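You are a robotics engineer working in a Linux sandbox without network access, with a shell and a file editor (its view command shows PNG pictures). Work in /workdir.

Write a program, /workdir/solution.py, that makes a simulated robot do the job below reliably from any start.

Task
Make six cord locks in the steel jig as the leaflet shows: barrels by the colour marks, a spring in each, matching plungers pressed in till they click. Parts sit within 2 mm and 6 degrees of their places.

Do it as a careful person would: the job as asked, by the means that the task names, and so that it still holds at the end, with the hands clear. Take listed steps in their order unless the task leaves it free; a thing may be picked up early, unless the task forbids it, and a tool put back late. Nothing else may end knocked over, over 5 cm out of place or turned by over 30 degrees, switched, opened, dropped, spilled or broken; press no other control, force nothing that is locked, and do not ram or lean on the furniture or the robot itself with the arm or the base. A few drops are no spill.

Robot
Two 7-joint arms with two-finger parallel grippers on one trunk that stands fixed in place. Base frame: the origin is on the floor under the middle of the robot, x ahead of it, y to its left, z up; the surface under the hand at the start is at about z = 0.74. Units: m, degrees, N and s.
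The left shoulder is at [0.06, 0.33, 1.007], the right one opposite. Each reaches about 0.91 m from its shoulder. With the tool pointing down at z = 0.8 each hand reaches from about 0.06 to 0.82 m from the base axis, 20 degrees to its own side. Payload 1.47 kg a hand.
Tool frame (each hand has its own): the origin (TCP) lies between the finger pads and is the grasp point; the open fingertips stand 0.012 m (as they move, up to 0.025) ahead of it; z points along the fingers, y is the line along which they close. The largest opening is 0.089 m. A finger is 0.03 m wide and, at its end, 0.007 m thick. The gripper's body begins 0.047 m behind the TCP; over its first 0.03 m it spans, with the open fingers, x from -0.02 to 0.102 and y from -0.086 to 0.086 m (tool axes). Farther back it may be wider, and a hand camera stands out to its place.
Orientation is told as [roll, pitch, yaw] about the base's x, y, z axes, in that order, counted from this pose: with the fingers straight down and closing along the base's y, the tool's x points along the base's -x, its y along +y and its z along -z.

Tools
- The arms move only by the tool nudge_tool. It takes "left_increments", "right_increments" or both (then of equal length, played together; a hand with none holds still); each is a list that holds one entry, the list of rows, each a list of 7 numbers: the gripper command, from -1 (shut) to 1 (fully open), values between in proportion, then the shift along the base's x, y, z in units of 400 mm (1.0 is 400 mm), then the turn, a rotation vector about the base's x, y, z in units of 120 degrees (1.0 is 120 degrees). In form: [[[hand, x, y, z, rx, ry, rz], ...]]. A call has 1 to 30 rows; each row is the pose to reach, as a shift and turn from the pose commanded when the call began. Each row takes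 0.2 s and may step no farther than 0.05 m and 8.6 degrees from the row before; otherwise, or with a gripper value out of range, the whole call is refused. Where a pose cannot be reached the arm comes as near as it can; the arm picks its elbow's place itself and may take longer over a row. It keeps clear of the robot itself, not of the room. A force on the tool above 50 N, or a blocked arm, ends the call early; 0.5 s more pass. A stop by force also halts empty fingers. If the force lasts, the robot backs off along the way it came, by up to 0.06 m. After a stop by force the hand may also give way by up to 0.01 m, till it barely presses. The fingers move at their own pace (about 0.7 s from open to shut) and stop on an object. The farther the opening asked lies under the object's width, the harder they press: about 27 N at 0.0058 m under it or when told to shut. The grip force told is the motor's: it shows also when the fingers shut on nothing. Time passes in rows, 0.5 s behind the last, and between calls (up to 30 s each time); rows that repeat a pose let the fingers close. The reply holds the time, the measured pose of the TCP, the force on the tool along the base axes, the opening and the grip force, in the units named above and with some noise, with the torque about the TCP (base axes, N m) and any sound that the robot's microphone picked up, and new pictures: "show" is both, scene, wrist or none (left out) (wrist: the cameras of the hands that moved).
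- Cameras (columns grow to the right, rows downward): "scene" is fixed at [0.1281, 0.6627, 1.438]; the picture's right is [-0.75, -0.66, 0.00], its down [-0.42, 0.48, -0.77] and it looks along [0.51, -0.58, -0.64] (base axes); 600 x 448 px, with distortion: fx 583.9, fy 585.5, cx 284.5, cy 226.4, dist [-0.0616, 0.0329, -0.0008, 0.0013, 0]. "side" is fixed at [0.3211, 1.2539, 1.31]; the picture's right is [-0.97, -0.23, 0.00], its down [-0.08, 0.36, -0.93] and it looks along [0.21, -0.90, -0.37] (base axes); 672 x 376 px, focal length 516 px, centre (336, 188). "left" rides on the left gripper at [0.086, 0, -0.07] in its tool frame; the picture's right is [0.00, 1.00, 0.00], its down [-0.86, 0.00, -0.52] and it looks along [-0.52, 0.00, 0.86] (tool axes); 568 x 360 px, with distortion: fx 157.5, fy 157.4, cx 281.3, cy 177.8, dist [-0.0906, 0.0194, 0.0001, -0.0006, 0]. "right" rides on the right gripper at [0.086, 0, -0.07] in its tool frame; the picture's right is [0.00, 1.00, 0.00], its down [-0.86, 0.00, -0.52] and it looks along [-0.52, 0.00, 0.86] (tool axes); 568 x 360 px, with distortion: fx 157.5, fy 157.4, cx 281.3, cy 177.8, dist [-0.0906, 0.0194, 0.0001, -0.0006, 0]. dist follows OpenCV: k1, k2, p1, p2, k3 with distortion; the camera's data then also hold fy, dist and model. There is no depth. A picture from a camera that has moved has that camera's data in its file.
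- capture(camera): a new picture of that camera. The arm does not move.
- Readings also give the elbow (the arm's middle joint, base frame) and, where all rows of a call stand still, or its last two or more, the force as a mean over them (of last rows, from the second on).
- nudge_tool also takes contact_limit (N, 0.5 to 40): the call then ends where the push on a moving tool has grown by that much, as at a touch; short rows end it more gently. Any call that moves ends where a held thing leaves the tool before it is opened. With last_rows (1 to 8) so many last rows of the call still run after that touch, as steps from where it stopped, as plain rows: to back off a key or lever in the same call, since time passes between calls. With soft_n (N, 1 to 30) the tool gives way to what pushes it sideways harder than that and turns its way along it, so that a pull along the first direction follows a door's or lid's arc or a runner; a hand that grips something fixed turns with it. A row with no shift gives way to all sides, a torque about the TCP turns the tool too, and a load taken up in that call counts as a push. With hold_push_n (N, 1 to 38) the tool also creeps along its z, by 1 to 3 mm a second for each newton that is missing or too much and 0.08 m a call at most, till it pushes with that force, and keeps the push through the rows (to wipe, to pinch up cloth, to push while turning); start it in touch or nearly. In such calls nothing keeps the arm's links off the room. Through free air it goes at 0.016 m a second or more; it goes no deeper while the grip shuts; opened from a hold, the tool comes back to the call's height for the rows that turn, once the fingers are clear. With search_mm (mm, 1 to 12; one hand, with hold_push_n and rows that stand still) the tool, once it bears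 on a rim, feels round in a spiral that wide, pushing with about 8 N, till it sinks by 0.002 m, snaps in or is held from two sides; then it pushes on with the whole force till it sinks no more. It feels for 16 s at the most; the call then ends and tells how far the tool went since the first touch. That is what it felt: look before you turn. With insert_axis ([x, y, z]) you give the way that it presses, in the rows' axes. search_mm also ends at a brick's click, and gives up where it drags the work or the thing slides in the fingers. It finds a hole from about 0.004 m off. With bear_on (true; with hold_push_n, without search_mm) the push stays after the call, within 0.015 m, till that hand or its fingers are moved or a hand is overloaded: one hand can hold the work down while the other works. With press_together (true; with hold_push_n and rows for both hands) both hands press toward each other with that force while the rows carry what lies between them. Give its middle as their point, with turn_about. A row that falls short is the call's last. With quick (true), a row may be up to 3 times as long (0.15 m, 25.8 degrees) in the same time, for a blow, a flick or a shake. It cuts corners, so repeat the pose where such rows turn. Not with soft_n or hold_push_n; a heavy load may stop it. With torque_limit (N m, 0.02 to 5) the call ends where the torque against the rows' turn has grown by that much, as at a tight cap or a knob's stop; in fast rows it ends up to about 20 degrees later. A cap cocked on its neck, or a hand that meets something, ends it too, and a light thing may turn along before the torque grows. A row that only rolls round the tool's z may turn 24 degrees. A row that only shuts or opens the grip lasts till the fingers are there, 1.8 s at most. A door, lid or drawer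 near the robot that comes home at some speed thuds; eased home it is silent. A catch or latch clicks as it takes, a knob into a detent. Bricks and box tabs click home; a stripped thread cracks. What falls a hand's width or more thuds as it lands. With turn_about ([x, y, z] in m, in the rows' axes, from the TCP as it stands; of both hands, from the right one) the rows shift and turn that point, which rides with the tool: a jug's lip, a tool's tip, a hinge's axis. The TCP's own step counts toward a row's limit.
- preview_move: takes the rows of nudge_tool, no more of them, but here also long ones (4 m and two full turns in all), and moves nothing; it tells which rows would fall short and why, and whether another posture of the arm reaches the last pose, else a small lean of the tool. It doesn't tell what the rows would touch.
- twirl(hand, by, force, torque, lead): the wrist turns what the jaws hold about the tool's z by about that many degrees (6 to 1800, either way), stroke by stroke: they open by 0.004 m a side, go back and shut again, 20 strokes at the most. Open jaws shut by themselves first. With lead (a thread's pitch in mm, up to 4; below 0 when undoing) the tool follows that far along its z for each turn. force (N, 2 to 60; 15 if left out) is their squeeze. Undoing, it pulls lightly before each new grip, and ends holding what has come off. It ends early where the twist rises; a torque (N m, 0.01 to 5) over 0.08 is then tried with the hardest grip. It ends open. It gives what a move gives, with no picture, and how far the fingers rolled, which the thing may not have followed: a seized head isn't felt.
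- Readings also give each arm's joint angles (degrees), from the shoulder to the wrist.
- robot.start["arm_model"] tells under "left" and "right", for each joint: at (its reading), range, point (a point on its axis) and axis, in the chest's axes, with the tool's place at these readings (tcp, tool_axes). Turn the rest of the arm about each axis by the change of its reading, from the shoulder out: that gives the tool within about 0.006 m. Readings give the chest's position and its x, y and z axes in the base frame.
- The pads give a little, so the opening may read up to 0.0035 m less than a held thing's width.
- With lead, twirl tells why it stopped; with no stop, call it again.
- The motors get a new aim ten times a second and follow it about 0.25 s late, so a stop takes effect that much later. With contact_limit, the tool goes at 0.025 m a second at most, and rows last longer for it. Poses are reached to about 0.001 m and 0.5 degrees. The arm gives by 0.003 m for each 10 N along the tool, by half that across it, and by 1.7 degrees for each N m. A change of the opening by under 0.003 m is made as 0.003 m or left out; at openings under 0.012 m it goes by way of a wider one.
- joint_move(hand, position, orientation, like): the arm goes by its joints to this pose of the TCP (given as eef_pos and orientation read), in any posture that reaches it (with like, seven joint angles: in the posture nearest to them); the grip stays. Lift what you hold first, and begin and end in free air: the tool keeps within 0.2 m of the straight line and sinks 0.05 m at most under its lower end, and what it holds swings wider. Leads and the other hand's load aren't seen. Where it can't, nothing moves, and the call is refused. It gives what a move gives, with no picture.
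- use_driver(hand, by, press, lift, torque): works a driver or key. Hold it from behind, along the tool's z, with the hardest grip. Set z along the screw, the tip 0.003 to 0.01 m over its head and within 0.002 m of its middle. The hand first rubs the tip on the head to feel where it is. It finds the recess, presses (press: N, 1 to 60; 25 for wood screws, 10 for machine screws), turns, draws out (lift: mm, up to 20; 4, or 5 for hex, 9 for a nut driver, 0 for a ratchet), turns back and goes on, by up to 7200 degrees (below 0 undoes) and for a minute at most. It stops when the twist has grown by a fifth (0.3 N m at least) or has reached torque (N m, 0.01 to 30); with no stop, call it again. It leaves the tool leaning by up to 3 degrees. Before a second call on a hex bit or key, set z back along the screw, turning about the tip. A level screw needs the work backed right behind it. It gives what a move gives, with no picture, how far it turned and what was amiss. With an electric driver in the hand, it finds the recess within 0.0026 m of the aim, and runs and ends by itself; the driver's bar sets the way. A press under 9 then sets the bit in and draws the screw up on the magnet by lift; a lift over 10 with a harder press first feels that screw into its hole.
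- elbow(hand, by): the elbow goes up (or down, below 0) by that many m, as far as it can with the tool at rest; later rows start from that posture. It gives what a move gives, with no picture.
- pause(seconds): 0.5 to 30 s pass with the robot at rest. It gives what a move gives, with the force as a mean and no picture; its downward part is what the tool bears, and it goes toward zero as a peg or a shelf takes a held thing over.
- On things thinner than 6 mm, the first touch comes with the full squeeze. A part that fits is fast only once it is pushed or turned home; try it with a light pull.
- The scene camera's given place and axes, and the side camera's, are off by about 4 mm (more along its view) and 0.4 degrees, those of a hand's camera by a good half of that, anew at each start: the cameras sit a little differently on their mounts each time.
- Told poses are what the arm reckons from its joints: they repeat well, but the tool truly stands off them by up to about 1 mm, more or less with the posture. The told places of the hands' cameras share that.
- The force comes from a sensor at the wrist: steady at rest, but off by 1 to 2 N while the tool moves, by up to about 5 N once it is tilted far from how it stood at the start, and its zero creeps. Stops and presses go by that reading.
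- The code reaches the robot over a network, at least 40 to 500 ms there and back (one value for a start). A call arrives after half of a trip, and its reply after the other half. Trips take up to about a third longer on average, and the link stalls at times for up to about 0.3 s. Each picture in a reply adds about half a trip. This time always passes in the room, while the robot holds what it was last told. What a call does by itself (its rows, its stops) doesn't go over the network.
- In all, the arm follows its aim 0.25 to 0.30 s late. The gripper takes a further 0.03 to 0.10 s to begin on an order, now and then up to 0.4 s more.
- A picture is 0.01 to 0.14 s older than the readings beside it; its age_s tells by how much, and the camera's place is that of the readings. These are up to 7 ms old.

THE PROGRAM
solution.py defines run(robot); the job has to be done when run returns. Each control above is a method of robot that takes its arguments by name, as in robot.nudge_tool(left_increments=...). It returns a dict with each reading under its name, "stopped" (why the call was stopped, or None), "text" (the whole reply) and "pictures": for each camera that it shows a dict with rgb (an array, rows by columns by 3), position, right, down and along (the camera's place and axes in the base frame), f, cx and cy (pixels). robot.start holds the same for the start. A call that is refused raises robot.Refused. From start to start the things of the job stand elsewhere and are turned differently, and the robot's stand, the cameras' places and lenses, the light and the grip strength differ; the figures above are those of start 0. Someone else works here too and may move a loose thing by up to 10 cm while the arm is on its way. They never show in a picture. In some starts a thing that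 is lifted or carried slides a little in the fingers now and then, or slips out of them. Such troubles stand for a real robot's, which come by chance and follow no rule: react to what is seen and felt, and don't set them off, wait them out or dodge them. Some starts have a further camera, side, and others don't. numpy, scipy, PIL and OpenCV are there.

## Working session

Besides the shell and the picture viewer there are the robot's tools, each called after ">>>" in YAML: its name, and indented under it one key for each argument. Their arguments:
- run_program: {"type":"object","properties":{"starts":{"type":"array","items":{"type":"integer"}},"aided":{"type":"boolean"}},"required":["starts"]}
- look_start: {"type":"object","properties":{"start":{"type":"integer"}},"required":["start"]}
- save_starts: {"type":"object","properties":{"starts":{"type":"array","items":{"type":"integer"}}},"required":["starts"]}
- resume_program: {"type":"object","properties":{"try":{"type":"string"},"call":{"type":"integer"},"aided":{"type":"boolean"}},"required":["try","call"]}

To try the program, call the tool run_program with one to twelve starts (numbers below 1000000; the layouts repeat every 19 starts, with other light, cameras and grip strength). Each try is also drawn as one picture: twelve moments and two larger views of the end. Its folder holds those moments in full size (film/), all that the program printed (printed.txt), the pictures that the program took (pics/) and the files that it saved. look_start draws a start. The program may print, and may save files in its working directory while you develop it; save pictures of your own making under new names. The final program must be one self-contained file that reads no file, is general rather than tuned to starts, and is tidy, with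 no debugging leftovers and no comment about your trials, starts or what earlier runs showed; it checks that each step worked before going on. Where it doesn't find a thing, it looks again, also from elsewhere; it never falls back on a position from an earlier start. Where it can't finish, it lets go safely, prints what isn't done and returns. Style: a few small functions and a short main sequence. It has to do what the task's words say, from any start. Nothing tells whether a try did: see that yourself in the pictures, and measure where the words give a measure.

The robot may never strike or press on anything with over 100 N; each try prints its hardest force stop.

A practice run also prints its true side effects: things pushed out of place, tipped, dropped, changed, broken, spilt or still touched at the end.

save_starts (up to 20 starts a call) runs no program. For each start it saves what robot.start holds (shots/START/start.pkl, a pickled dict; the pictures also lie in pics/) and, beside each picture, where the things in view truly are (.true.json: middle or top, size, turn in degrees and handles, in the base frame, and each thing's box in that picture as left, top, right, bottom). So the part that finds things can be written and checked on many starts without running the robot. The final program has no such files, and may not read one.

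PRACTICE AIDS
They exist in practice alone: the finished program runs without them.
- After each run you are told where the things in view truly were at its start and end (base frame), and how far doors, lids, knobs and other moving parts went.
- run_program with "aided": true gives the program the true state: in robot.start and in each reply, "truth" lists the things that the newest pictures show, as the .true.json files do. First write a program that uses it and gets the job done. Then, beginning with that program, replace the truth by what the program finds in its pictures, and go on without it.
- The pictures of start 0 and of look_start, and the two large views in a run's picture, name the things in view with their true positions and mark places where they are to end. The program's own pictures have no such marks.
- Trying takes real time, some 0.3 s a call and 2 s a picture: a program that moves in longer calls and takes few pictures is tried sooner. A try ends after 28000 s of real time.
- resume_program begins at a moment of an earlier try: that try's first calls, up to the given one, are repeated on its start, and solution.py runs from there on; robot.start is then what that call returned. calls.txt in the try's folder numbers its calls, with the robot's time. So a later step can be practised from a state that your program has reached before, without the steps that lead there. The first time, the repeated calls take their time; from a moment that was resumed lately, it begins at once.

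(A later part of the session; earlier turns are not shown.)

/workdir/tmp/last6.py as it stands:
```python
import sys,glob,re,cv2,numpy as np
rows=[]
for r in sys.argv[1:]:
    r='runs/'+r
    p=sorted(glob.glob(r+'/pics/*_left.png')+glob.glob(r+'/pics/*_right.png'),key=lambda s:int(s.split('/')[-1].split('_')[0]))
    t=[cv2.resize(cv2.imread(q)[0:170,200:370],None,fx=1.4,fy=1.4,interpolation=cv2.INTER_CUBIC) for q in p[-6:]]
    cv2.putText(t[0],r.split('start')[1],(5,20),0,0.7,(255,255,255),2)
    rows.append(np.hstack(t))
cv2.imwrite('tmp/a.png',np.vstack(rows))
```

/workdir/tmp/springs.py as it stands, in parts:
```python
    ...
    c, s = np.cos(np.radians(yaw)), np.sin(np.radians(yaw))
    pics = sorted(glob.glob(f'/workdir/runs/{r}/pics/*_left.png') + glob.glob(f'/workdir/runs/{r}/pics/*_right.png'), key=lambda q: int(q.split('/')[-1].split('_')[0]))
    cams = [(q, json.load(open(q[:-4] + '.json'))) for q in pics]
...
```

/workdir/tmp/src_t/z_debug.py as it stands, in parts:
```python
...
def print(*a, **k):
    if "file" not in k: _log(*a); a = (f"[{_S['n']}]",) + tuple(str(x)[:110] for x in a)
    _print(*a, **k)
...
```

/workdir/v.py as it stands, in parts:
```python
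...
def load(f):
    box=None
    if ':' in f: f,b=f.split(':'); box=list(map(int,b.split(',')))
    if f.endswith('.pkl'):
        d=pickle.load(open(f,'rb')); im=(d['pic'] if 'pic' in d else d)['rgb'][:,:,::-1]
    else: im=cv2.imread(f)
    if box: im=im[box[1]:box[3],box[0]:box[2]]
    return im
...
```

View /workdir/tmp/a.png

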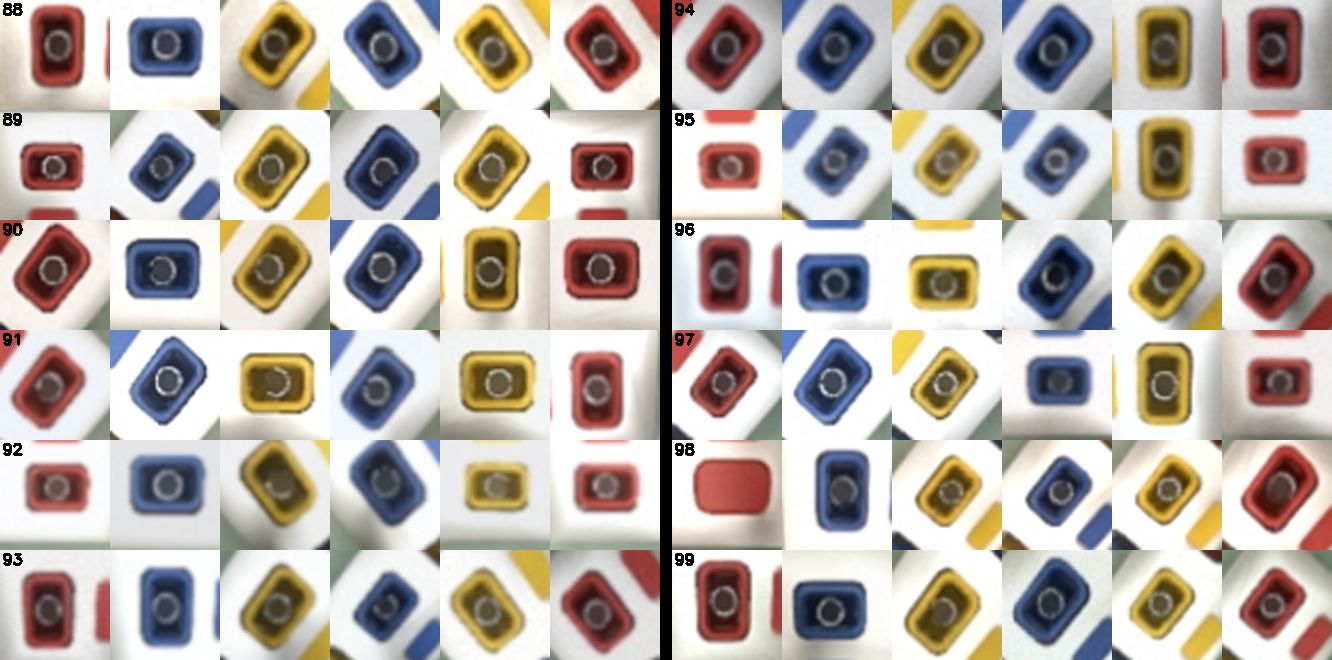

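>>> run_program:
  starts: [100,101,102,103,104,105,106,107,108,109,110,111]
  aided: false

```text
start 100: the program ran to its end; ended at 882 s after 520 calls; force stops 0; side effects: none; picture: runs/048_start100/film.png
truly, at the start (base frame, m): steel lock jig middle [0.568, 0.143, 0.75], turned 174.0 degrees; red flat barrel middle [0.393, 0.188, 0.755], turned 124.0 degrees; large lock spring middle [0.39, 0.05, 0.749], turned 86.0 degrees; blue flat barrel middle [0.616, 0.387, 0.755], turned 143.0 degrees; large lock spring middle [0.518, -0.058, 0.756], turned -40.0 degrees; yellow flat barrel middle [0.43, 0.273, 0.755], turned 112.0 degrees; large lock spring middle [0.518, -0.089, 0.756], turned 10.0 degrees; blue flat barrel middle [0.659, 0.325, 0.755], turned -5.0 degrees; large lock spring middle [0.518, -0.12, 0.756], turned 60.0 degrees; yellow flat barrel middle [0.485, 0.482, 0.755], turned -126.0 degrees; large lock spring middle [0.378, -0.201, 0.749], turned 122.0 degrees; red flat barrel middle [0.667, 0.236, 0.755], turned -112.0 degrees; large lock spring middle [0.324, -0.119, 0.749], turned -118.0 degrees; red flat plunger middle [0.665, -0.23, 0.748], turned 132.0 degrees; blue flat plunger middle [0.572, -0.047, 0.761], turned -90.0 degrees; yellow flat plunger middle [0.723, -0.135, 0.748], turned -69.0 degrees
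truly, at the end (base frame, m): steel lock jig middle [0.568, 0.143, 0.75], turned 174.0 degrees; red flat barrel middle [0.458, 0.148, 0.765], turned 174.0 degrees; large lock spring middle [0.677, 0.126, 0.761], turned 49.0 degrees; blue flat barrel middle [0.546, 0.139, 0.765], turned -6.0 degrees; yellow flat barrel middle [0.59, 0.135, 0.765], turned -6.0 degrees; blue flat barrel middle [0.633, 0.13, 0.765], turned -6.0 degrees; yellow flat barrel middle [0.502, 0.143, 0.765], turned 174.0 degrees; red flat barrel middle [0.677, 0.126, 0.765], turned 174.0 degrees; large lock spring middle [0.501, 0.143, 0.761], turned -81.0 degrees; red flat plunger middle [0.458, 0.148, 0.785], turned 174.0 degrees; blue flat plunger middle [0.633, 0.13, 0.785], turned -6.0 degrees; yellow flat plunger middle [0.502, 0.143, 0.785], turned -6.0 degrees; blue flat plunger middle [0.546, 0.139, 0.785], turned -6.0 degrees; yellow flat plunger middle [0.59, 0.135, 0.785], turned -6.0 degrees; red flat plunger middle [0.677, 0.126, 0.785], turned -6.0 degrees; orange back stop middle [0.495, -0.495, 0.746], turned -10.0 degrees
6 of 6 cord locks are made.

start 101: the program ran to its end; ended at 882 s after 511 calls; force stops 0; side effects: none; picture: runs/048_start101/film.png
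truly, at the start (base frame, m): steel lock jig middle [0.605, 0.12, 0.75], turned -90.0 degrees; red flat barrel middle [0.533, 0.154, 0.755], turned 174.0 degrees; large lock spring middle [0.481, 0.002, 0.749], turned -121.0 degrees; blue flat barrel middle [0.6, 0.368, 0.755], turned -69.0 degrees; large lock spring middle [0.443, 0.009, 0.749], turned -4.0 degrees; yellow flat barrel middle [0.386, 0.338, 0.755], turned 137.0 degrees; large lock spring middle [0.568, -0.139, 0.756], turned 10.0 degrees; blue flat barrel middle [0.762, 0.335, 0.755], turned -38.0 degrees; large lock spring middle [0.407, -0.114, 0.749], turned 81.0 degrees; yellow flat barrel middle [0.653, 0.423, 0.755], turned -140.0 degrees; large lock spring middle [0.578, -0.28, 0.749], turned -104.0 degrees; red flat barrel middle [0.537, 0.333, 0.755], turned -171.0 degrees; large lock spring middle [0.501, -0.306, 0.749], turned 40.0 degrees; red flat plunger middle [0.668, -0.155, 0.761], turned -90.0 degrees; blue flat plunger middle [0.622, -0.097, 0.761], turned -90.0 degrees; yellow flat plunger middle [0.788, -0.295, 0.748], turned -121.0 degrees
truly, at the end (base frame, m): steel lock jig middle [0.605, 0.12, 0.75], turned -90.0 degrees; red flat barrel middle [0.611, 0.23, 0.765], turned -90.0 degrees; large lock spring middle [0.61, 0.23, 0.761], turned -75.0 degrees; blue flat barrel middle [0.611, 0.186, 0.765], turned -90.0 degrees; yellow flat barrel middle [0.611, 0.054, 0.765], turned 90.0 degrees; blue flat barrel middle [0.611, 0.098, 0.765], turned -90.0 degrees; yellow flat barrel middle [0.611, 0.142, 0.765], turned 90.0 degrees; red flat barrel middle [0.611, 0.01, 0.765], turned 90.0 degrees; red flat plunger middle [0.611, 0.23, 0.785], turned -90.0 degrees; blue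 flat plunger middle [0.611, 0.186, 0.785], turned -90.0 degrees; yellow flat plunger middle [0.611, 0.054, 0.785], turned -90.0 degrees; blue flat plunger middle [0.611, 0.098, 0.785], turned -89.0 degrees; yellow flat plunger middle [0.611, 0.142, 0.785], turned -90.0 degrees; red flat plunger middle [0.611, 0.01, 0.785], turned -90.0 degrees; orange back stop middle [0.545, -0.545, 0.746], turned -10.0 degrees; silver stripper plate middle [0.58, -0.418, 0.758], turned -87.0 degrees
Trouble: the fingers shut to 0.0 mm on the spring
6 of 6 cord locks are made.

start 102: the program ran to its end; ended at 875 s after 445 calls; force stops 0; side effects: none; picture: runs/048_start102/film.png
truly, at the start (base frame, m): steel lock jig middle [0.679, 0.085, 0.75], turned -46.0 degrees; red flat barrel middle [0.605, 0.288, 0.755], turned -50.0 degrees; large lock spring middle [0.431, 0.027, 0.749], turned -56.0 degrees; blue flat barrel middle [0.789, 0.37, 0.755], turned -147.0 degrees; large lock spring middle [0.443, -0.034, 0.749], turned -3.0 degrees; yellow flat barrel middle [0.583, 0.42, 0.755], turned -9.0 degrees; large lock spring middle [0.538, -0.157, 0.749], turned 99.0 degrees; blue flat barrel middle [0.611, 0.238, 0.755], turned -67.0 degrees; large lock spring middle [0.549, -0.111, 0.749], turned 149.0 degrees; yellow flat barrel middle [0.668, 0.349, 0.755], turned 2.0 degrees; large lock spring middle [0.458, -0.2, 0.749], turned -111.0 degrees; red flat barrel middle [0.533, 0.25, 0.755], turned -77.0 degrees; large lock spring middle [0.51, -0.158, 0.749], turned -110.0 degrees; red flat plunger middle [0.718, -0.155, 0.761], turned -90.0 degrees; blue flat plunger middle [0.672, -0.097, 0.761], turned -90.0 degrees; yellow flat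 plunger middle [0.718, -0.213, 0.761], turned -90.0 degrees
truly, at the end (base frame, m): steel lock jig middle [0.679, 0.085, 0.75], turned -46.0 degrees; red flat barrel middle [0.608, 0.169, 0.765], turned -46.0 degrees; large lock spring middle [0.638, 0.138, 0.761], turned 23.0 degrees; blue flat barrel middle [0.699, 0.073, 0.765], turned 134.0 degrees; large lock spring middle [0.668, 0.105, 0.761], turned 91.0 degrees; yellow flat barrel middle [0.729, 0.042, 0.765], turned -47.0 degrees; large lock spring middle [0.699, 0.073, 0.761], turned 143.0 degrees; blue flat barrel middle [0.638, 0.137, 0.765], turned -46.0 degrees; large lock spring middle [0.608, 0.169, 0.761], turned -121.0 degrees; yellow flat barrel middle [0.669, 0.105, 0.765], turned -46.0 degrees; large lock spring middle [0.759, 0.009, 0.761], turned -69.0 degrees; red flat barrel middle [0.759, 0.009, 0.765], turned -46.0 degrees; large lock spring middle [0.728, 0.043, 0.761], turned -99.0 degrees; red flat plunger middle [0.759, 0.009, 0.785], turned -46.0 degrees; blue flat plunger middle [0.638, 0.137, 0.785], turned -47.0 degrees; yellow flat plunger middle [0.729, 0.042, 0.785], turned -46.0 degrees
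6 of 6 cord locks are made.

start 103: the program ran to its end; ended at 969 s after 556 calls; force stops 0; side effects: none; picture: runs/048_start103/film.png
truly, at the start (base frame, m): steel lock jig middle [0.555, 0.17, 0.75], turned -90.0 degrees; red flat barrel middle [0.485, 0.298, 0.755], turned -110.0 degrees; large lock spring middle [0.436, 0.068, 0.749], turned 94.0 degrees; blue flat barrel middle [0.658, 0.433, 0.755], turned 174.0 degrees; large lock spring middle [0.518, -0.058, 0.756], turned -40.0 degrees; yellow flat barrel middle [0.589, 0.54, 0.755], turned 177.0 degrees; large lock spring middle [0.469, -0.073, 0.749], turned -40.0 degrees; blue flat barrel middle [0.778, 0.343, 0.755], turned -138.0 degrees; large lock spring middle [0.518, -0.12, 0.756], turned 60.0 degrees; yellow flat barrel middle [0.686, 0.487, 0.755], turned 77.0 degrees; large lock spring middle [0.401, -0.059, 0.749], turned -140.0 degrees; red flat barrel middle [0.635, 0.336, 0.755], turned 180.0 degrees; large lock spring middle [0.462, -0.107, 0.749], turned -76.0 degrees; red flat plunger middle [0.665, -0.053, 0.748], turned 26.0 degrees; blue flat plunger middle [0.572, -0.047, 0.761], turned -90.0 degrees; yellow flat plunger middle [0.733, -0.2, 0.748], turned -48.0 degrees
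truly, at the end (base frame, m): steel lock jig middle [0.555, 0.17, 0.75], turned -90.0 degrees; red flat barrel middle [0.561, 0.28, 0.765], turned -90.0 degrees; large lock spring middle [0.561, 0.28, 0.761], turned 140.0 degrees; blue flat barrel middle [0.561, 0.236, 0.765], turned 89.0 degrees; yellow flat barrel middle [0.561, 0.104, 0.765], turned 90.0 degrees; large lock spring middle [0.561, 0.191, 0.761], turned 18.0 degrees; blue flat barrel middle [0.561, 0.148, 0.765], turned -90.0 degrees; yellow flat barrel middle [0.561, 0.192, 0.765], turned -90.0 degrees; red flat barrel middle [0.561, 0.06, 0.765], turned 90.0 degrees; large lock spring middle [0.561, 0.148, 0.761], turned -37.0 degrees; red flat plunger middle [0.561, 0.06, 0.785], turned -90.0 degrees; blue flat plunger middle [0.561, 0.236, 0.785], turned -92.0 degrees; yellow flat plunger middle [0.561, 0.104, 0.785], turned -89.0 degrees; blue flat plunger middle [0.561, 0.148, 0.785], turned -90.0 degrees; yellow flat plunger middle [0.561, 0.192, 0.785], turned 90.0 degrees; red flat plunger middle [0.561, 0.28, 0.785], turned -90.0 degrees
Trouble: the spring isn't where it seemed to be
Trouble: the plunger stops 9.7 mm short of its seat
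6 of 6 cord locks are made.

start 104: the program ran to its end; ended at 965 s after 493 calls; force stops 0; side effects: none; picture: runs/048_start104/film.png
truly, at the start (base frame, m): steel lock jig middle [0.694, 0.153, 0.75], turned -110.0 degrees; red flat barrel middle [0.561, 0.334, 0.755], turned -54.0 degrees; large lock spring middle [0.513, 0.041, 0.749], turned 0.0 degrees; blue flat barrel middle [0.676, 0.488, 0.755], turned -32.0 degrees; large lock spring middle [0.576, 0.008, 0.749], turned -166.0 degrees; yellow flat barrel middle [0.531, 0.395, 0.755], turned 9.0 degrees; large lock spring middle [0.543, -0.07, 0.749], turned 10.0 degrees; blue flat barrel middle [0.671, 0.443, 0.755], turned -114.0 degrees; large lock spring middle [0.647, -0.134, 0.756], turned 66.0 degrees; yellow flat barrel middle [0.784, 0.385, 0.755], turned 161.0 degrees; large lock spring middle [0.514, -0.15, 0.749], turned -105.0 degrees; red flat barrel middle [0.632, 0.337, 0.755], turned 20.0 degrees; large lock spring middle [0.586, -0.166, 0.749], turned 139.0 degrees; red flat plunger middle [0.744, -0.107, 0.761], turned -84.0 degrees; blue flat plunger middle [0.692, -0.055, 0.761], turned -84.0 degrees; yellow flat plunger middle [0.751, -0.165, 0.761], turned -84.0 degrees
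truly, at the end (base frame, m): steel lock jig middle [0.694, 0.153, 0.75], turned -110.0 degrees; red flat barrel middle [0.662, 0.048, 0.765], turned -110.0 degrees; blue flat barrel middle [0.693, 0.13, 0.765], turned -110.0 degrees; yellow flat barrel middle [0.677, 0.09, 0.765], turned -110.0 degrees; blue flat barrel middle [0.722, 0.213, 0.765], turned -110.0 degrees; yellow flat barrel middle [0.707, 0.172, 0.765], turned -110.0 degrees; large lock spring middle [0.662, 0.048, 0.761], turned -79.0 degrees; red flat barrel middle [0.737, 0.255, 0.765], turned 70.0 degrees; large lock spring middle [0.677, 0.09, 0.761], turned 173.0 degrees; red flat plunger middle [0.662, 0.048, 0.785], turned -107.0 degrees; blue flat plunger middle [0.722, 0.213, 0.785], turned -108.0 degrees; yellow flat plunger middle [0.677, 0.09, 0.785], turned -110.0 degrees; blue flat plunger middle [0.693, 0.13, 0.785], turned -110.0 degrees; yellow flat plunger middle [0.707, 0.172, 0.785], turned 70.0 degrees; red flat plunger middle [0.737, 0.255, 0.785], turned 70.0 degrees; orange back stop middle [0.595, -0.495, 0.746], turned -10.0 degrees
Trouble: the hand fell short of its aim
6 of 6 cord locks are made.

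start 105: the program ran to its end; ended at 1149 s after 530 calls; force stops 0; side effects: none; picture: runs/048_start105/film.png
truly, at the start (base frame, m): steel lock jig middle [0.665, 0.196, 0.75], turned -6.0 degrees; red flat barrel middle [0.506, 0.284, 0.755], turned 179.0 degrees; large lock spring middle [0.668, 0.125, 0.749], turned 135.0 degrees; blue flat barrel middle [0.661, 0.542, 0.755], turned 75.0 degrees; large lock spring middle [0.509, 0.117, 0.749], turned 55.0 degrees; yellow flat barrel middle [0.625, 0.417, 0.755], turned 178.0 degrees; large lock spring middle [0.618, -0.04, 0.756], turned 10.0 degrees; blue flat barrel middle [0.802, 0.384, 0.755], turned -62.0 degrees; large lock spring middle [0.618, -0.071, 0.756], turned 60.0 degrees; yellow flat barrel middle [0.705, 0.352, 0.755], turned -76.0 degrees; large lock spring middle [0.469, -0.016, 0.749], turned 170.0 degrees; red flat barrel middle [0.535, 0.33, 0.755], turned 36.0 degrees; large lock spring middle [0.543, -0.12, 0.749], turned 55.0 degrees; red flat plunger middle [0.852, 0.039, 0.748], turned -123.0 degrees; blue flat plunger middle [0.662, 0.091, 0.748], turned -5.0 degrees; yellow flat plunger middle [0.799, -0.125, 0.748], turned -114.0 degrees
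truly, at the end (base frame, m): steel lock jig middle [0.665, 0.196, 0.75], turned -6.0 degrees; red flat barrel middle [0.557, 0.213, 0.765], turned 174.0 degrees; blue flat barrel middle [0.688, 0.2, 0.765], turned -6.0 degrees; large lock spring middle [0.557, 0.213, 0.761], turned -23.0 degrees; yellow flat barrel middle [0.732, 0.195, 0.765], turned 174.0 degrees; blue flat barrel middle [0.6, 0.209, 0.765], turned -6.0 degrees; yellow flat barrel middle [0.644, 0.204, 0.765], turned -6.0 degrees; large lock spring middle [0.644, 0.205, 0.761], turned 132.0 degrees; red flat barrel middle [0.775, 0.19, 0.765], turned -6.0 degrees; red flat plunger middle [0.775, 0.19, 0.785], turned 174.0 degrees; blue flat plunger middle [0.688, 0.2, 0.785], turned -7.0 degrees; yellow flat plunger middle [0.732, 0.195, 0.785], turned -6.0 degrees; blue flat plunger middle [0.6, 0.209, 0.785], turned -6.0 degrees; yellow flat plunger middle [0.644, 0.204, 0.785], turned 174.0 degrees; red flat plunger middle [0.557, 0.213, 0.785], turned 174.0 degrees; orange back stop middle [0.595, -0.445, 0.746], turned -10.0 degrees
6 of 6 cord locks are made.

start 106: the program ran to its end; ended at 799 s after 452 calls; force stops 0; side effects: none; picture: runs/048_start106/film.png
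truly, at the start (base frame, m): steel lock jig middle [0.551, 0.088, 0.75], turned 173.0 degrees; red flat barrel middle [0.53, 0.271, 0.755], turned 109.0 degrees; large lock spring middle [0.467, -0.006, 0.749], turned -111.0 degrees; blue flat barrel middle [0.487, 0.326, 0.755], turned 168.0 degrees; large lock spring middle [0.353, 0.022, 0.749], turned 69.0 degrees; yellow flat barrel middle [0.556, 0.442, 0.755], turned -101.0 degrees; large lock spring middle [0.565, -0.144, 0.756], turned 25.0 degrees; blue flat barrel middle [0.699, 0.302, 0.755], turned 23.0 degrees; large lock spring middle [0.395, -0.071, 0.749], turned 28.0 degrees; yellow flat barrel middle [0.674, 0.43, 0.755], turned 118.0 degrees; large lock spring middle [0.401, -0.128, 0.749], turned 155.0 degrees; red flat barrel middle [0.447, 0.269, 0.755], turned 45.0 degrees; large lock spring middle [0.484, -0.242, 0.749], turned 176.0 degrees; red flat plunger middle [0.666, -0.134, 0.761], turned -75.0 degrees; blue flat plunger middle [0.606, -0.089, 0.761], turned -75.0 degrees; yellow flat plunger middle [0.681, -0.19, 0.761], turned -75.0 degrees
truly, at the end (base frame, m): steel lock jig middle [0.551, 0.088, 0.75], turned 173.0 degrees; red flat barrel middle [0.66, 0.068, 0.765], turned 172.0 degrees; large lock spring middle [0.66, 0.068, 0.761], turned 175.0 degrees; blue flat barrel middle [0.616, 0.074, 0.765], turned 172.0 degrees; large lock spring middle [0.616, 0.073, 0.761], turned -1.0 degrees; yellow flat barrel middle [0.572, 0.079, 0.765], turned 173.0 degrees; large lock spring middle [0.529, 0.084, 0.761], turned 107.0 degrees; blue flat barrel middle [0.529, 0.085, 0.765], turned -9.0 degrees; large lock spring middle [0.572, 0.078, 0.761], turned 73.0 degrees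; yellow flat barrel middle [0.485, 0.091, 0.765], turned 173.0 degrees; large lock spring middle [0.485, 0.09, 0.761], turned -136.0 degrees; red flat barrel middle [0.442, 0.096, 0.765], turned -7.0 degrees; large lock spring middle [0.442, 0.097, 0.761], turned -103.0 degrees; red flat plunger middle [0.66, 0.068, 0.785], turned 172.0 degrees; blue flat plunger middle [0.616, 0.074, 0.785], turned -8.0 degrees; yellow flat plunger middle [0.485, 0.091, 0.785], turned -8.0 degrees
6 of 6 cord locks are made.

start 107: the program ran to its end; ended at 1087 s after 541 calls; force stops 0; side effects: none; picture: runs/048_start107/film.png
truly, at the start (base frame, m): steel lock jig middle [0.568, 0.248, 0.75], turned 67.0 degrees; red flat barrel middle [0.465, 0.433, 0.755], turned 174.0 degrees; large lock spring middle [0.407, 0.096, 0.749], turned -143.0 degrees; blue flat barrel middle [0.656, 0.419, 0.755], turned 84.0 degrees; large lock spring middle [0.461, 0.075, 0.749], turned -90.0 degrees; yellow flat barrel middle [0.397, 0.455, 0.755], turned 16.0 degrees; large lock spring middle [0.518, -0.039, 0.756], turned 10.0 degrees; blue flat barrel middle [0.713, 0.371, 0.755], turned 170.0 degrees; large lock spring middle [0.518, -0.07, 0.756], turned 60.0 degrees; yellow flat barrel middle [0.699, 0.537, 0.755], turned 153.0 degrees; large lock spring middle [0.518, -0.101, 0.756], turned 110.0 degrees; red flat barrel middle [0.712, 0.441, 0.755], turned -11.0 degrees; large lock spring middle [0.474, -0.102, 0.745], turned 105.0 degrees; red flat plunger middle [0.757, -0.067, 0.748], turned 13.0 degrees; blue flat plunger middle [0.572, 0.003, 0.761], turned -90.0 degrees; yellow flat plunger middle [0.715, -0.045, 0.748], turned -83.0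 degrees
truly, at the end (base frame, m): steel lock jig middle [0.568, 0.248, 0.75], turned 67.0 degrees; red flat barrel middle [0.52, 0.149, 0.765], turned -113.0 degrees; large lock spring middle [0.537, 0.19, 0.761], turned -116.0 degrees; blue flat barrel middle [0.572, 0.271, 0.765], turned 67.0 degrees; large lock spring middle [0.52, 0.149, 0.761], turned -84.0 degrees; yellow flat barrel middle [0.554, 0.229, 0.765], turned 67.0 degrees; large lock spring middle [0.555, 0.23, 0.761], turned 47.0 degrees; blue flat barrel middle [0.537, 0.19, 0.765], turned 67.0 degrees; large lock spring middle [0.605, 0.352, 0.761], turned 84.0 degrees; yellow flat barrel middle [0.588, 0.312, 0.765], turned -113.0 degrees; large lock spring middle [0.572, 0.271, 0.761], turned 178.0 degrees; red flat barrel middle [0.605, 0.352, 0.765], turned -113.0 degrees; large lock spring middle [0.588, 0.311, 0.761], turned 53.0 degrees; red flat plunger middle [0.605, 0.352, 0.785], turned 68.0 degrees; blue flat plunger middle [0.537, 0.19, 0.785], turned -113.0 degrees; yellow flat plunger middle [0.588, 0.312, 0.785], turned 67.0 degrees
6 of 6 cord locks are made.

start 108: the program ran to its end; ended at 814 s after 484 calls; force stops 0; side effects: none; picture: runs/048_start108/film.png
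truly, at the start (base frame, m): steel lock jig middle [0.621, 0.223, 0.75], turned -25.0 degrees; red flat barrel middle [0.591, 0.41, 0.755], turned -48.0 degrees; large lock spring middle [0.512, 0.1, 0.749], turned 86.0 degrees; blue flat barrel middle [0.532, 0.613, 0.755], turned -79.0 degrees; large lock spring middle [0.48, 0.102, 0.749], turned 37.0 degrees; yellow flat barrel middle [0.558, 0.489, 0.755], turned -22.0 degrees; large lock spring middle [0.498, 0.03, 0.749], turned 166.0 degrees; blue flat barrel middle [0.732, 0.452, 0.755], turned -165.0 degrees; yellow flat barrel middle [0.747, 0.527, 0.755], turned -35.0 degrees; large lock spring middle [0.603, -0.123, 0.749], turned -31.0 degrees; red flat barrel middle [0.637, 0.491, 0.755], turned 147.0 degrees; large lock spring middle [0.524, -0.169, 0.749], turned -174.0 degrees; red flat plunger middle [0.718, -0.005, 0.761], turned -90.0 degrees; blue flat plunger middle [0.643, 0.113, 0.748], turned -126.0 degrees; yellow flat plunger middle [0.822, -0.058, 0.748], turned 98.0 degrees; blue flat plunger middle [0.672, -0.063, 0.761], turned -90.0 degrees
truly, at the end (base frame, m): steel lock jig middle [0.619, 0.223, 0.75], turned -25.0 degrees; red flat barrel middle [0.523, 0.276, 0.765], turned -25.0 degrees; large lock spring middle [0.523, 0.276, 0.761], turned 173.0 degrees; blue flat barrel middle [0.642, 0.219, 0.765], turned 155.0 degrees; large lock spring middle [0.562, 0.257, 0.761], turned 155.0 degrees; yellow flat barrel middle [0.603, 0.238, 0.765], turned -25.0 degrees; large lock spring middle [0.602, 0.239, 0.761], turned -106.0 degrees; blue flat barrel middle [0.562, 0.257, 0.765], turned 155.0 degrees; yellow flat barrel middle [0.682, 0.2, 0.765], turned -25.0 degrees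; large lock spring middle [0.682, 0.2, 0.761], turned 90.0 degrees; red flat barrel middle [0.722, 0.182, 0.765], turned 155.0 degrees; large lock spring middle [0.721, 0.182, 0.761], turned -83.0 degrees; red flat plunger middle [0.722, 0.182, 0.785], turned -24.0 degrees; blue flat plunger middle [0.642, 0.219, 0.785], turned 154.0 degrees; yellow flat plunger middle [0.682, 0.2, 0.785], turned -25.0 degrees; blue flat plunger middle [0.562, 0.257, 0.785], turned -26.0 degrees
6 of 6 cord locks are made.

start 109: the program ran to its end; ended at 943 s after 522 calls; force stops 0; side effects: none; picture: runs/048_start109/film.png
truly, at the start (base frame, m): steel lock jig middle [0.587, 0.178, 0.75], turned 112.0 degrees; red flat barrel middle [0.364, 0.349, 0.755], turned -80.0 degrees; large lock spring middle [0.518, -0.027, 0.756], turned -90.0 degrees; blue flat barrel middle [0.525, 0.518, 0.755], turned 177.0 degrees; large lock spring middle [0.343, -0.013, 0.749], turned 102.0 degrees; yellow flat barrel middle [0.51, 0.466, 0.755], turned 170.0 degrees; large lock spring middle [0.518, -0.089, 0.756], turned 10.0 degrees; blue flat barrel middle [0.651, 0.372, 0.755], turned 149.0 degrees; large lock spring middle [0.404, -0.099, 0.749], turned -26.0 degrees; yellow flat barrel middle [0.583, 0.48, 0.755], turned 115.0 degrees; large lock spring middle [0.47, -0.149, 0.749], turned -60.0 degrees; red flat barrel middle [0.57, 0.412, 0.755], turned -118.0 degrees; large lock spring middle [0.393, -0.241, 0.749], turned -126.0 degrees; red flat plunger middle [0.723, -0.18, 0.748], turned 180.0 degrees; blue flat plunger middle [0.572, -0.047, 0.761], turned -90.0 degrees; yellow flat plunger middle [0.602, -0.229, 0.748], turned -177.0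 degrees
truly, at the end (base frame, m): steel lock jig middle [0.587, 0.178, 0.75], turned 112.0 degrees; red flat barrel middle [0.541, 0.278, 0.765], turned -68.0 degrees; blue flat barrel middle [0.574, 0.196, 0.765], turned 112.0 degrees; yellow flat barrel middle [0.589, 0.155, 0.765], turned 112.0 degrees; blue flat barrel middle [0.607, 0.114, 0.765], turned 112.0 degrees; yellow flat barrel middle [0.557, 0.237, 0.765], turned 112.0 degrees; red flat barrel middle [0.623, 0.074, 0.765], turned -68.0 degrees; red flat plunger middle [0.541, 0.278, 0.785], turned -69.0 degrees; blue flat plunger middle [0.607, 0.114, 0.785], turned -67.0 degrees; yellow flat plunger middle [0.557, 0.237, 0.785], turned -68.0 degrees; blue flat plunger middle [0.574, 0.196, 0.785], turned -68.0 degrees; yellow flat plunger middle [0.589, 0.155, 0.785], turned -68.0 degrees; red flat plunger middle [0.623, 0.074, 0.785], turned -68.0 degrees; orange back stop middle [0.495, -0.495, 0.746], turned -10.0 degrees; silver stripper plate middle [0.53, -0.368, 0.758], turned -87.0 degrees; purple pack middle [0.513, 0.62, 0.75], turned 1.0 degrees
Trouble: the barrel isn't where it seemed to be
6 of 6 cord locks are made.

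start 110: the program ran to its end; ended at 1372 s after 684 calls; force stops 0; side effects: none; picture: runs/048_start110/film.png
truly, at the start (base frame, m): steel lock jig middle [0.481, 0.124, 0.75], turned 154.0 degrees; red flat barrel middle [0.44, 0.399, 0.755], turned -140.0 degrees; large lock spring middle [0.396, 0.001, 0.749], turned -14.0 degrees; blue flat barrel middle [0.508, 0.503, 0.755], turned 51.0 degrees; large lock spring middle [0.446, 0.001, 0.749], turned 70.0 degrees; yellow flat barrel middle [0.334, 0.339, 0.755], turned -8.0 degrees; large lock spring middle [0.379, -0.034, 0.749], turned 154.0 degrees; blue flat barrel middle [0.494, 0.338, 0.755], turned -128.0 degrees; large lock spring middle [0.518, -0.12, 0.756], turned 60.0 degrees; yellow flat barrel middle [0.745, 0.442, 0.755], turned -137.0 degrees; large lock spring middle [0.34, -0.104, 0.749], turned -72.0 degrees; red flat barrel middle [0.614, 0.335, 0.755], turned -67.0 degrees; large lock spring middle [0.518, -0.182, 0.756], turned 160.0 degrees; red flat plunger middle [0.656, -0.127, 0.748], turned 174.0 degrees; blue flat plunger middle [0.535, 0.016, 0.748], turned 143.0 degrees; yellow flat plunger middle [0.618, -0.163, 0.761], turned -90.0 degrees
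truly, at the end (base frame, m): steel lock jig middle [0.481, 0.124, 0.75], turned 154.0 degrees; red flat barrel middle [0.38, 0.168, 0.765], turned 154.0 degrees; large lock spring middle [0.538, 0.09, 0.761], turned -80.0 degrees; blue flat barrel middle [0.459, 0.128, 0.765], turned -26.0 degrees; large lock spring middle [0.578, 0.069, 0.761], turned 75.0 degrees; yellow flat barrel middle [0.498, 0.109, 0.765], turned -26.0 degrees; large lock spring middle [0.499, 0.108, 0.761], turned 168.0 degrees; blue flat barrel middle [0.538, 0.09, 0.765], turned 154.0 degrees; yellow flat barrel middle [0.419, 0.148, 0.765], turned 154.0 degrees; large lock spring middle [0.459, 0.128, 0.761], turned -46.0 degrees; red flat barrel middle [0.578, 0.07, 0.765], turned -26.0 degrees; red flat plunger middle [0.38, 0.168, 0.785], turned -26.0 degrees; blue flat plunger middle [0.459, 0.128, 0.785], turned -27.0 degrees; yellow flat plunger middle [0.419, 0.148, 0.785], turned 154.0 degrees; blue flat plunger middle [0.538, 0.09, 0.785], turned 153.0 degrees; yellow flat plunger middle [0.498, 0.109, 0.785], turned -26.0 degrees
Trouble: no spring is in sight that a hand can bring to the jig
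Trouble: the plunger isn't where it seemed to be
Trouble: the move was stopped: stopped in row 11 (right hand): the held thing left the tool; the commanded pose is now the measured one
Trouble: the plunger isn't where it seemed to be
6 of 6 cord locks are made.

start 111: the program ran to its end; ended at 787 s after 444 calls; force stops 0; side effects: none; picture: runs/048_start111/film.png
truly, at the start (base frame, m): steel lock jig middle [0.629, 0.088, 0.75], turned 120.0 degrees; red flat barrel middle [0.455, 0.181, 0.755], turned 39.0 degrees; large lock spring middle [0.6, -0.089, 0.749], turned 169.0 degrees; blue flat barrel middle [0.597, 0.34, 0.755], turned -155.0 degrees; large lock spring middle [0.415, 0.049, 0.749], turned -64.0 degrees; yellow flat barrel middle [0.504, 0.25, 0.755], turned -97.0 degrees; large lock spring middle [0.545, -0.224, 0.749], turned 138.0 degrees; blue flat barrel middle [0.778, 0.331, 0.755], turned 169.0 degrees; large lock spring middle [0.419, -0.193, 0.749], turned 18.0 degrees; yellow flat barrel middle [0.612, 0.255, 0.755], turned 180.0 degrees; large lock spring middle [0.565, -0.322, 0.749], turned -52.0 degrees; red flat barrel middle [0.56, 0.281, 0.755], turned 103.0 degrees; red flat plunger middle [0.748, -0.176, 0.761], turned -91.0 degrees; blue flat plunger middle [0.703, -0.118, 0.761], turned -91.0 degrees; yellow flat plunger middle [0.747, -0.234, 0.761], turned -91.0 degrees; blue flat plunger middle [0.701, -0.234, 0.761], turned -91.0 degrees
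truly, at the end (base frame, m): steel lock jig middle [0.629, 0.088, 0.75], turned 120.0 degrees; red flat barrel middle [0.679, -0.01, 0.765], turned -60.0 degrees; blue flat barrel middle [0.657, 0.028, 0.765], turned 120.0 degrees; large lock spring middle [0.657, 0.028, 0.761], turned 29.0 degrees; yellow flat barrel middle [0.591, 0.142, 0.765], turned -60.0 degrees; blue flat barrel middle [0.613, 0.104, 0.765], turned 120.0 degrees; yellow flat barrel middle [0.635, 0.066, 0.765], turned 120.0 degrees; red flat barrel middle [0.569, 0.181, 0.765], turned 120.0 degrees; red flat plunger middle [0.569, 0.181, 0.785], turned -61.0 degrees; blue flat plunger middle [0.657, 0.028, 0.785], turned -60.0 degrees; yellow flat plunger middle [0.591, 0.142, 0.785], turned -61.0 degrees; blue flat plunger middle [0.613, 0.104, 0.785], turned -60.0 degrees; yellow flat plunger middle [0.635, 0.066, 0.785], turned -60.0 degrees; red flat plunger middle [0.679, -0.01, 0.785], turned -61.0 degrees; purple pack middle [0.613, 0.52, 0.75], turned 1.0 degrees; silver stripper plate middle [0.63, -0.468, 0.758], turned -87.0 degrees
6 of 6 cord locks are made.
```

```bash
cd /workdir && python3 - <<'EOF'
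import json
j=json.load(open('tmp/jigs.json'))
j.update({"100":[0.568,0.143,174],"101":[0.605,0.12,-90],"102":[0.679,0.085,-46.4],"103":[0.555,0.17,-90],"104":[0.694,0.153,-110],"105":[0.665,0.196,-6],"106":[0.551,0.088,172.7],"107":[0.568,0.248,67],"108":[0.620,0.223,-25.3],"109":[0.587,0.178,112],"110":[0.481,0.124,154],"111":[0.629,0.088,120]})
json.dump(j,open('tmp/jigs.json','w'))
EOF
python3 tmp/springs.py 048_start{100..111} && cp tmp/a.png tmp/a1.png && python3 tmp/last6.py 048_start{100..111} && python3 -c "
import cv2,numpy as np
a=cv2.imread('tmp/a.png');h=a.shape[0]//2
cv2.imwrite('tmp/a2.png',cv2.resize(np.hstack([a[:h],np.zeros((h,20,3),np.uint8),a[h:]]),None,fx=0.55,fy=0.55,interpolation=cv2.INTER_AREA))"
```

```text
(no output)
```

View /workdir/tmp/a1.png

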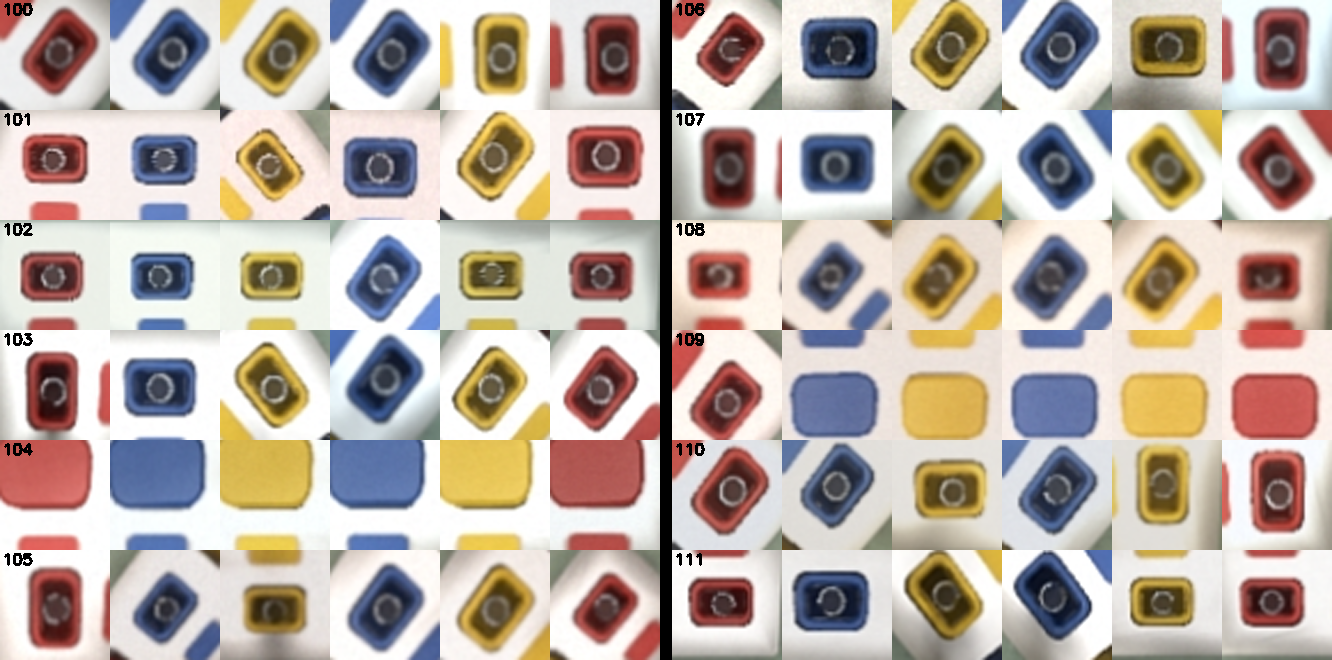

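View /workdir/tmp/a2.png

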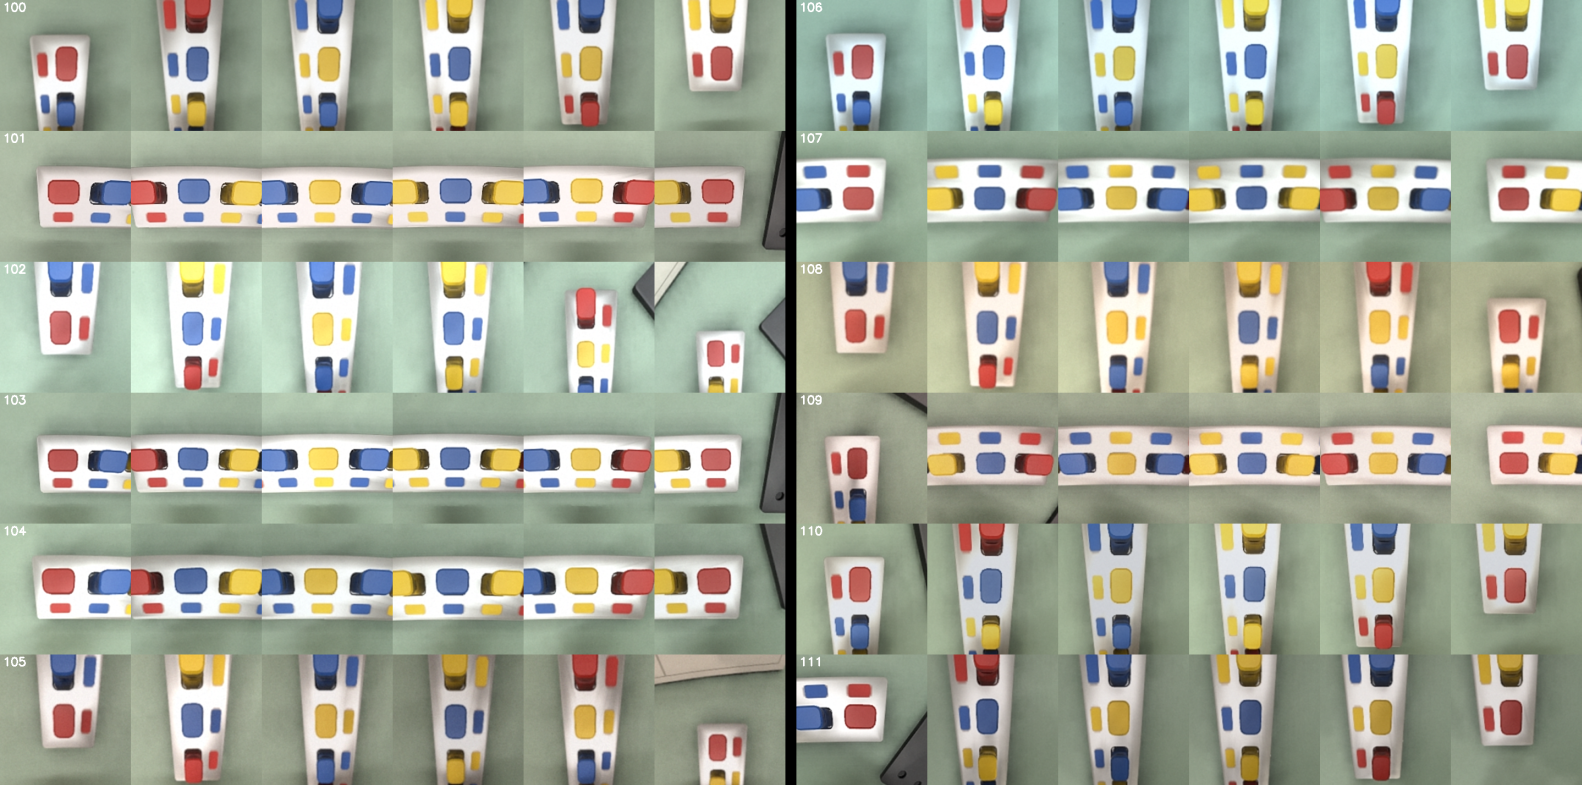

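```bash
cd /workdir && sed -i 's/^    cams = .*/    cams = [(q, json.load(open(q[:-4] + ".json"))) for q in pics[:-6]]/; s/if t\[19:29, 19:29\].*> 7:/if np.percentile(t[14:34, 14:34].max(2), 25) < 110:/' tmp/springs.py && python3 tmp/springs.py 048_start104 048_start109 048_start105 048_start108 && cp tmp/a.png tmp/a1.png; for r in 047_start99 048_start110; do cat runs/$r/printed.txt; grep -v -E "^[0-9]+ [0-9.]+ s (nudge_tool|capture|joint_move)$" runs/$r/calls.txt | head; done
python3 - <<'EOF'
import glob,json,numpy as np
for r in ('047_start99','048_start110'):
    pics=sorted(glob.glob(f'/workdir/runs/{r}/pics/*_left.json')+glob.glob(f'/workdir/runs/{r}/pics/*_right.json'),key=lambda q:int(q.split('/')[-1].split('_')[0]))
    P=[np.array(json.load(open(q))['position']) for q in pics]
    print(r,len(pics),'surveys begin at',[pics[i].split('/')[-1] for i in range(len(pics)) if 'right' in pics[i] and abs(P[i][0]-0.416)<0.004 and abs(P[i][2]-0.94)<0.004 and P[i][1]<-0.2])
EOF
```

```text
Trouble: the spring isn't where it seemed to be
Trouble: the move was stopped: stopped in row 1 (right hand): the held thing left the tool; the commanded pose is now the measured one
Trouble: the plunger has slipped out of the fingers
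Trouble: the hand fell short of its aim
6 of 6 cord locks are made.
Trouble: no spring is in sight that a hand can bring to the jig
Trouble: the plunger isn't where it seemed to be
Trouble: the move was stopped: stopped in row 11 (right hand): the held thing left the tool; the commanded pose is now the measured one
Trouble: the plunger isn't where it seemed to be
6 of 6 cord locks are made.
047_start99 174 surveys begin at ['007_right.json', '204_right.json', '409_right.json', '617_right.json', '688_right.json']
048_start110 173 surveys begin at ['007_right.json', '288_right.json', '498_right.json', '608_right.json', '660_right.json']
```

View /workdir/tmp/a1.png

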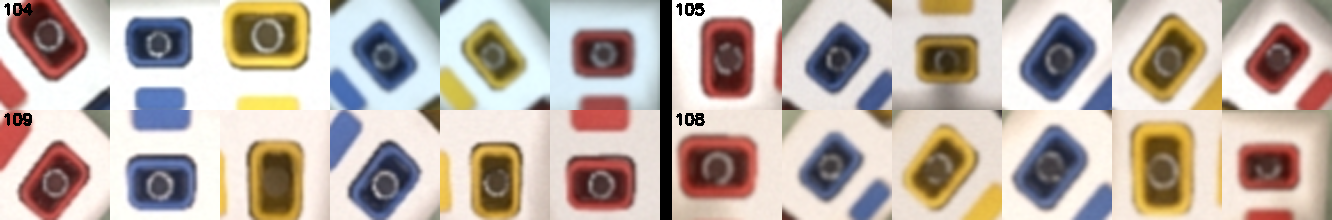

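```bash
cd /workdir && python3 - <<'EOF'
import glob,json,numpy as np,cv2
def pics(r): return sorted(glob.glob(f'/workdir/runs/{r}/pics/*_left.png')+glob.glob(f'/workdir/runs/{r}/pics/*_right.png'),key=lambda q:int(q.split('/')[-1].split('_')[0]))
x,y,yaw=0.587,0.178,112; c,s=np.cos(np.radians(yaw)),np.sin(np.radians(yaw)); u,v=-0.022,0.006
p=np.array([x+c*u-s*v,y+s*u+c*v,0.775]); T=[]
for q in pics('048_start109'):
    j=json.load(open(q[:-4]+'.json')); pos=np.array(j['position'])
    if np.hypot(*(pos-p)[:2])>0.012: continue
    A=np.array([j['right'],j['down'],j['along']]);K=np.array([[j['f'],0,j['cx']],[0,j['fy'],j['cy']],[0,0,1]])
    px=cv2.projectPoints((A@(p-pos))[None],np.zeros(3),np.zeros(3),K,np.array(j['dist'],float))[0].ravel()
    t=cv2.resize(cv2.getRectSubPix(cv2.imread(q),(48,48),tuple(map(float,px))),(150,150),interpolation=cv2.INTER_CUBIC)
    cv2.putText(t,q.split('/')[-1][:3],(2,14),0,0.5,(0,0,0),2);T.append(t)
rows=[np.hstack(T)]
for r,n in (('047_start99',409),('047_start99',617),('048_start110',608)):
    L=[q for q in pics(r) if int(q.split('/')[-1].split('_')[0])<n][-3:]
    R=[]
    for q in L:
        t=cv2.resize(cv2.imread(q)[0:300,84:484],(400,300)); cv2.putText(t,r[4:]+' '+q.split('/')[-1][:-4],(2,16),0,0.55,(255,255,255),2);R.append(t)
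    rows.append(np.hstack(R))
W=max(r.shape[1] for r in rows)
cv2.imwrite('tmp/a.png',np.vstack([np.pad(r,((0,0),(0,W-r.shape[1]),(0,0))) for r in rows]))
EOF
```

```text
(no output)
```

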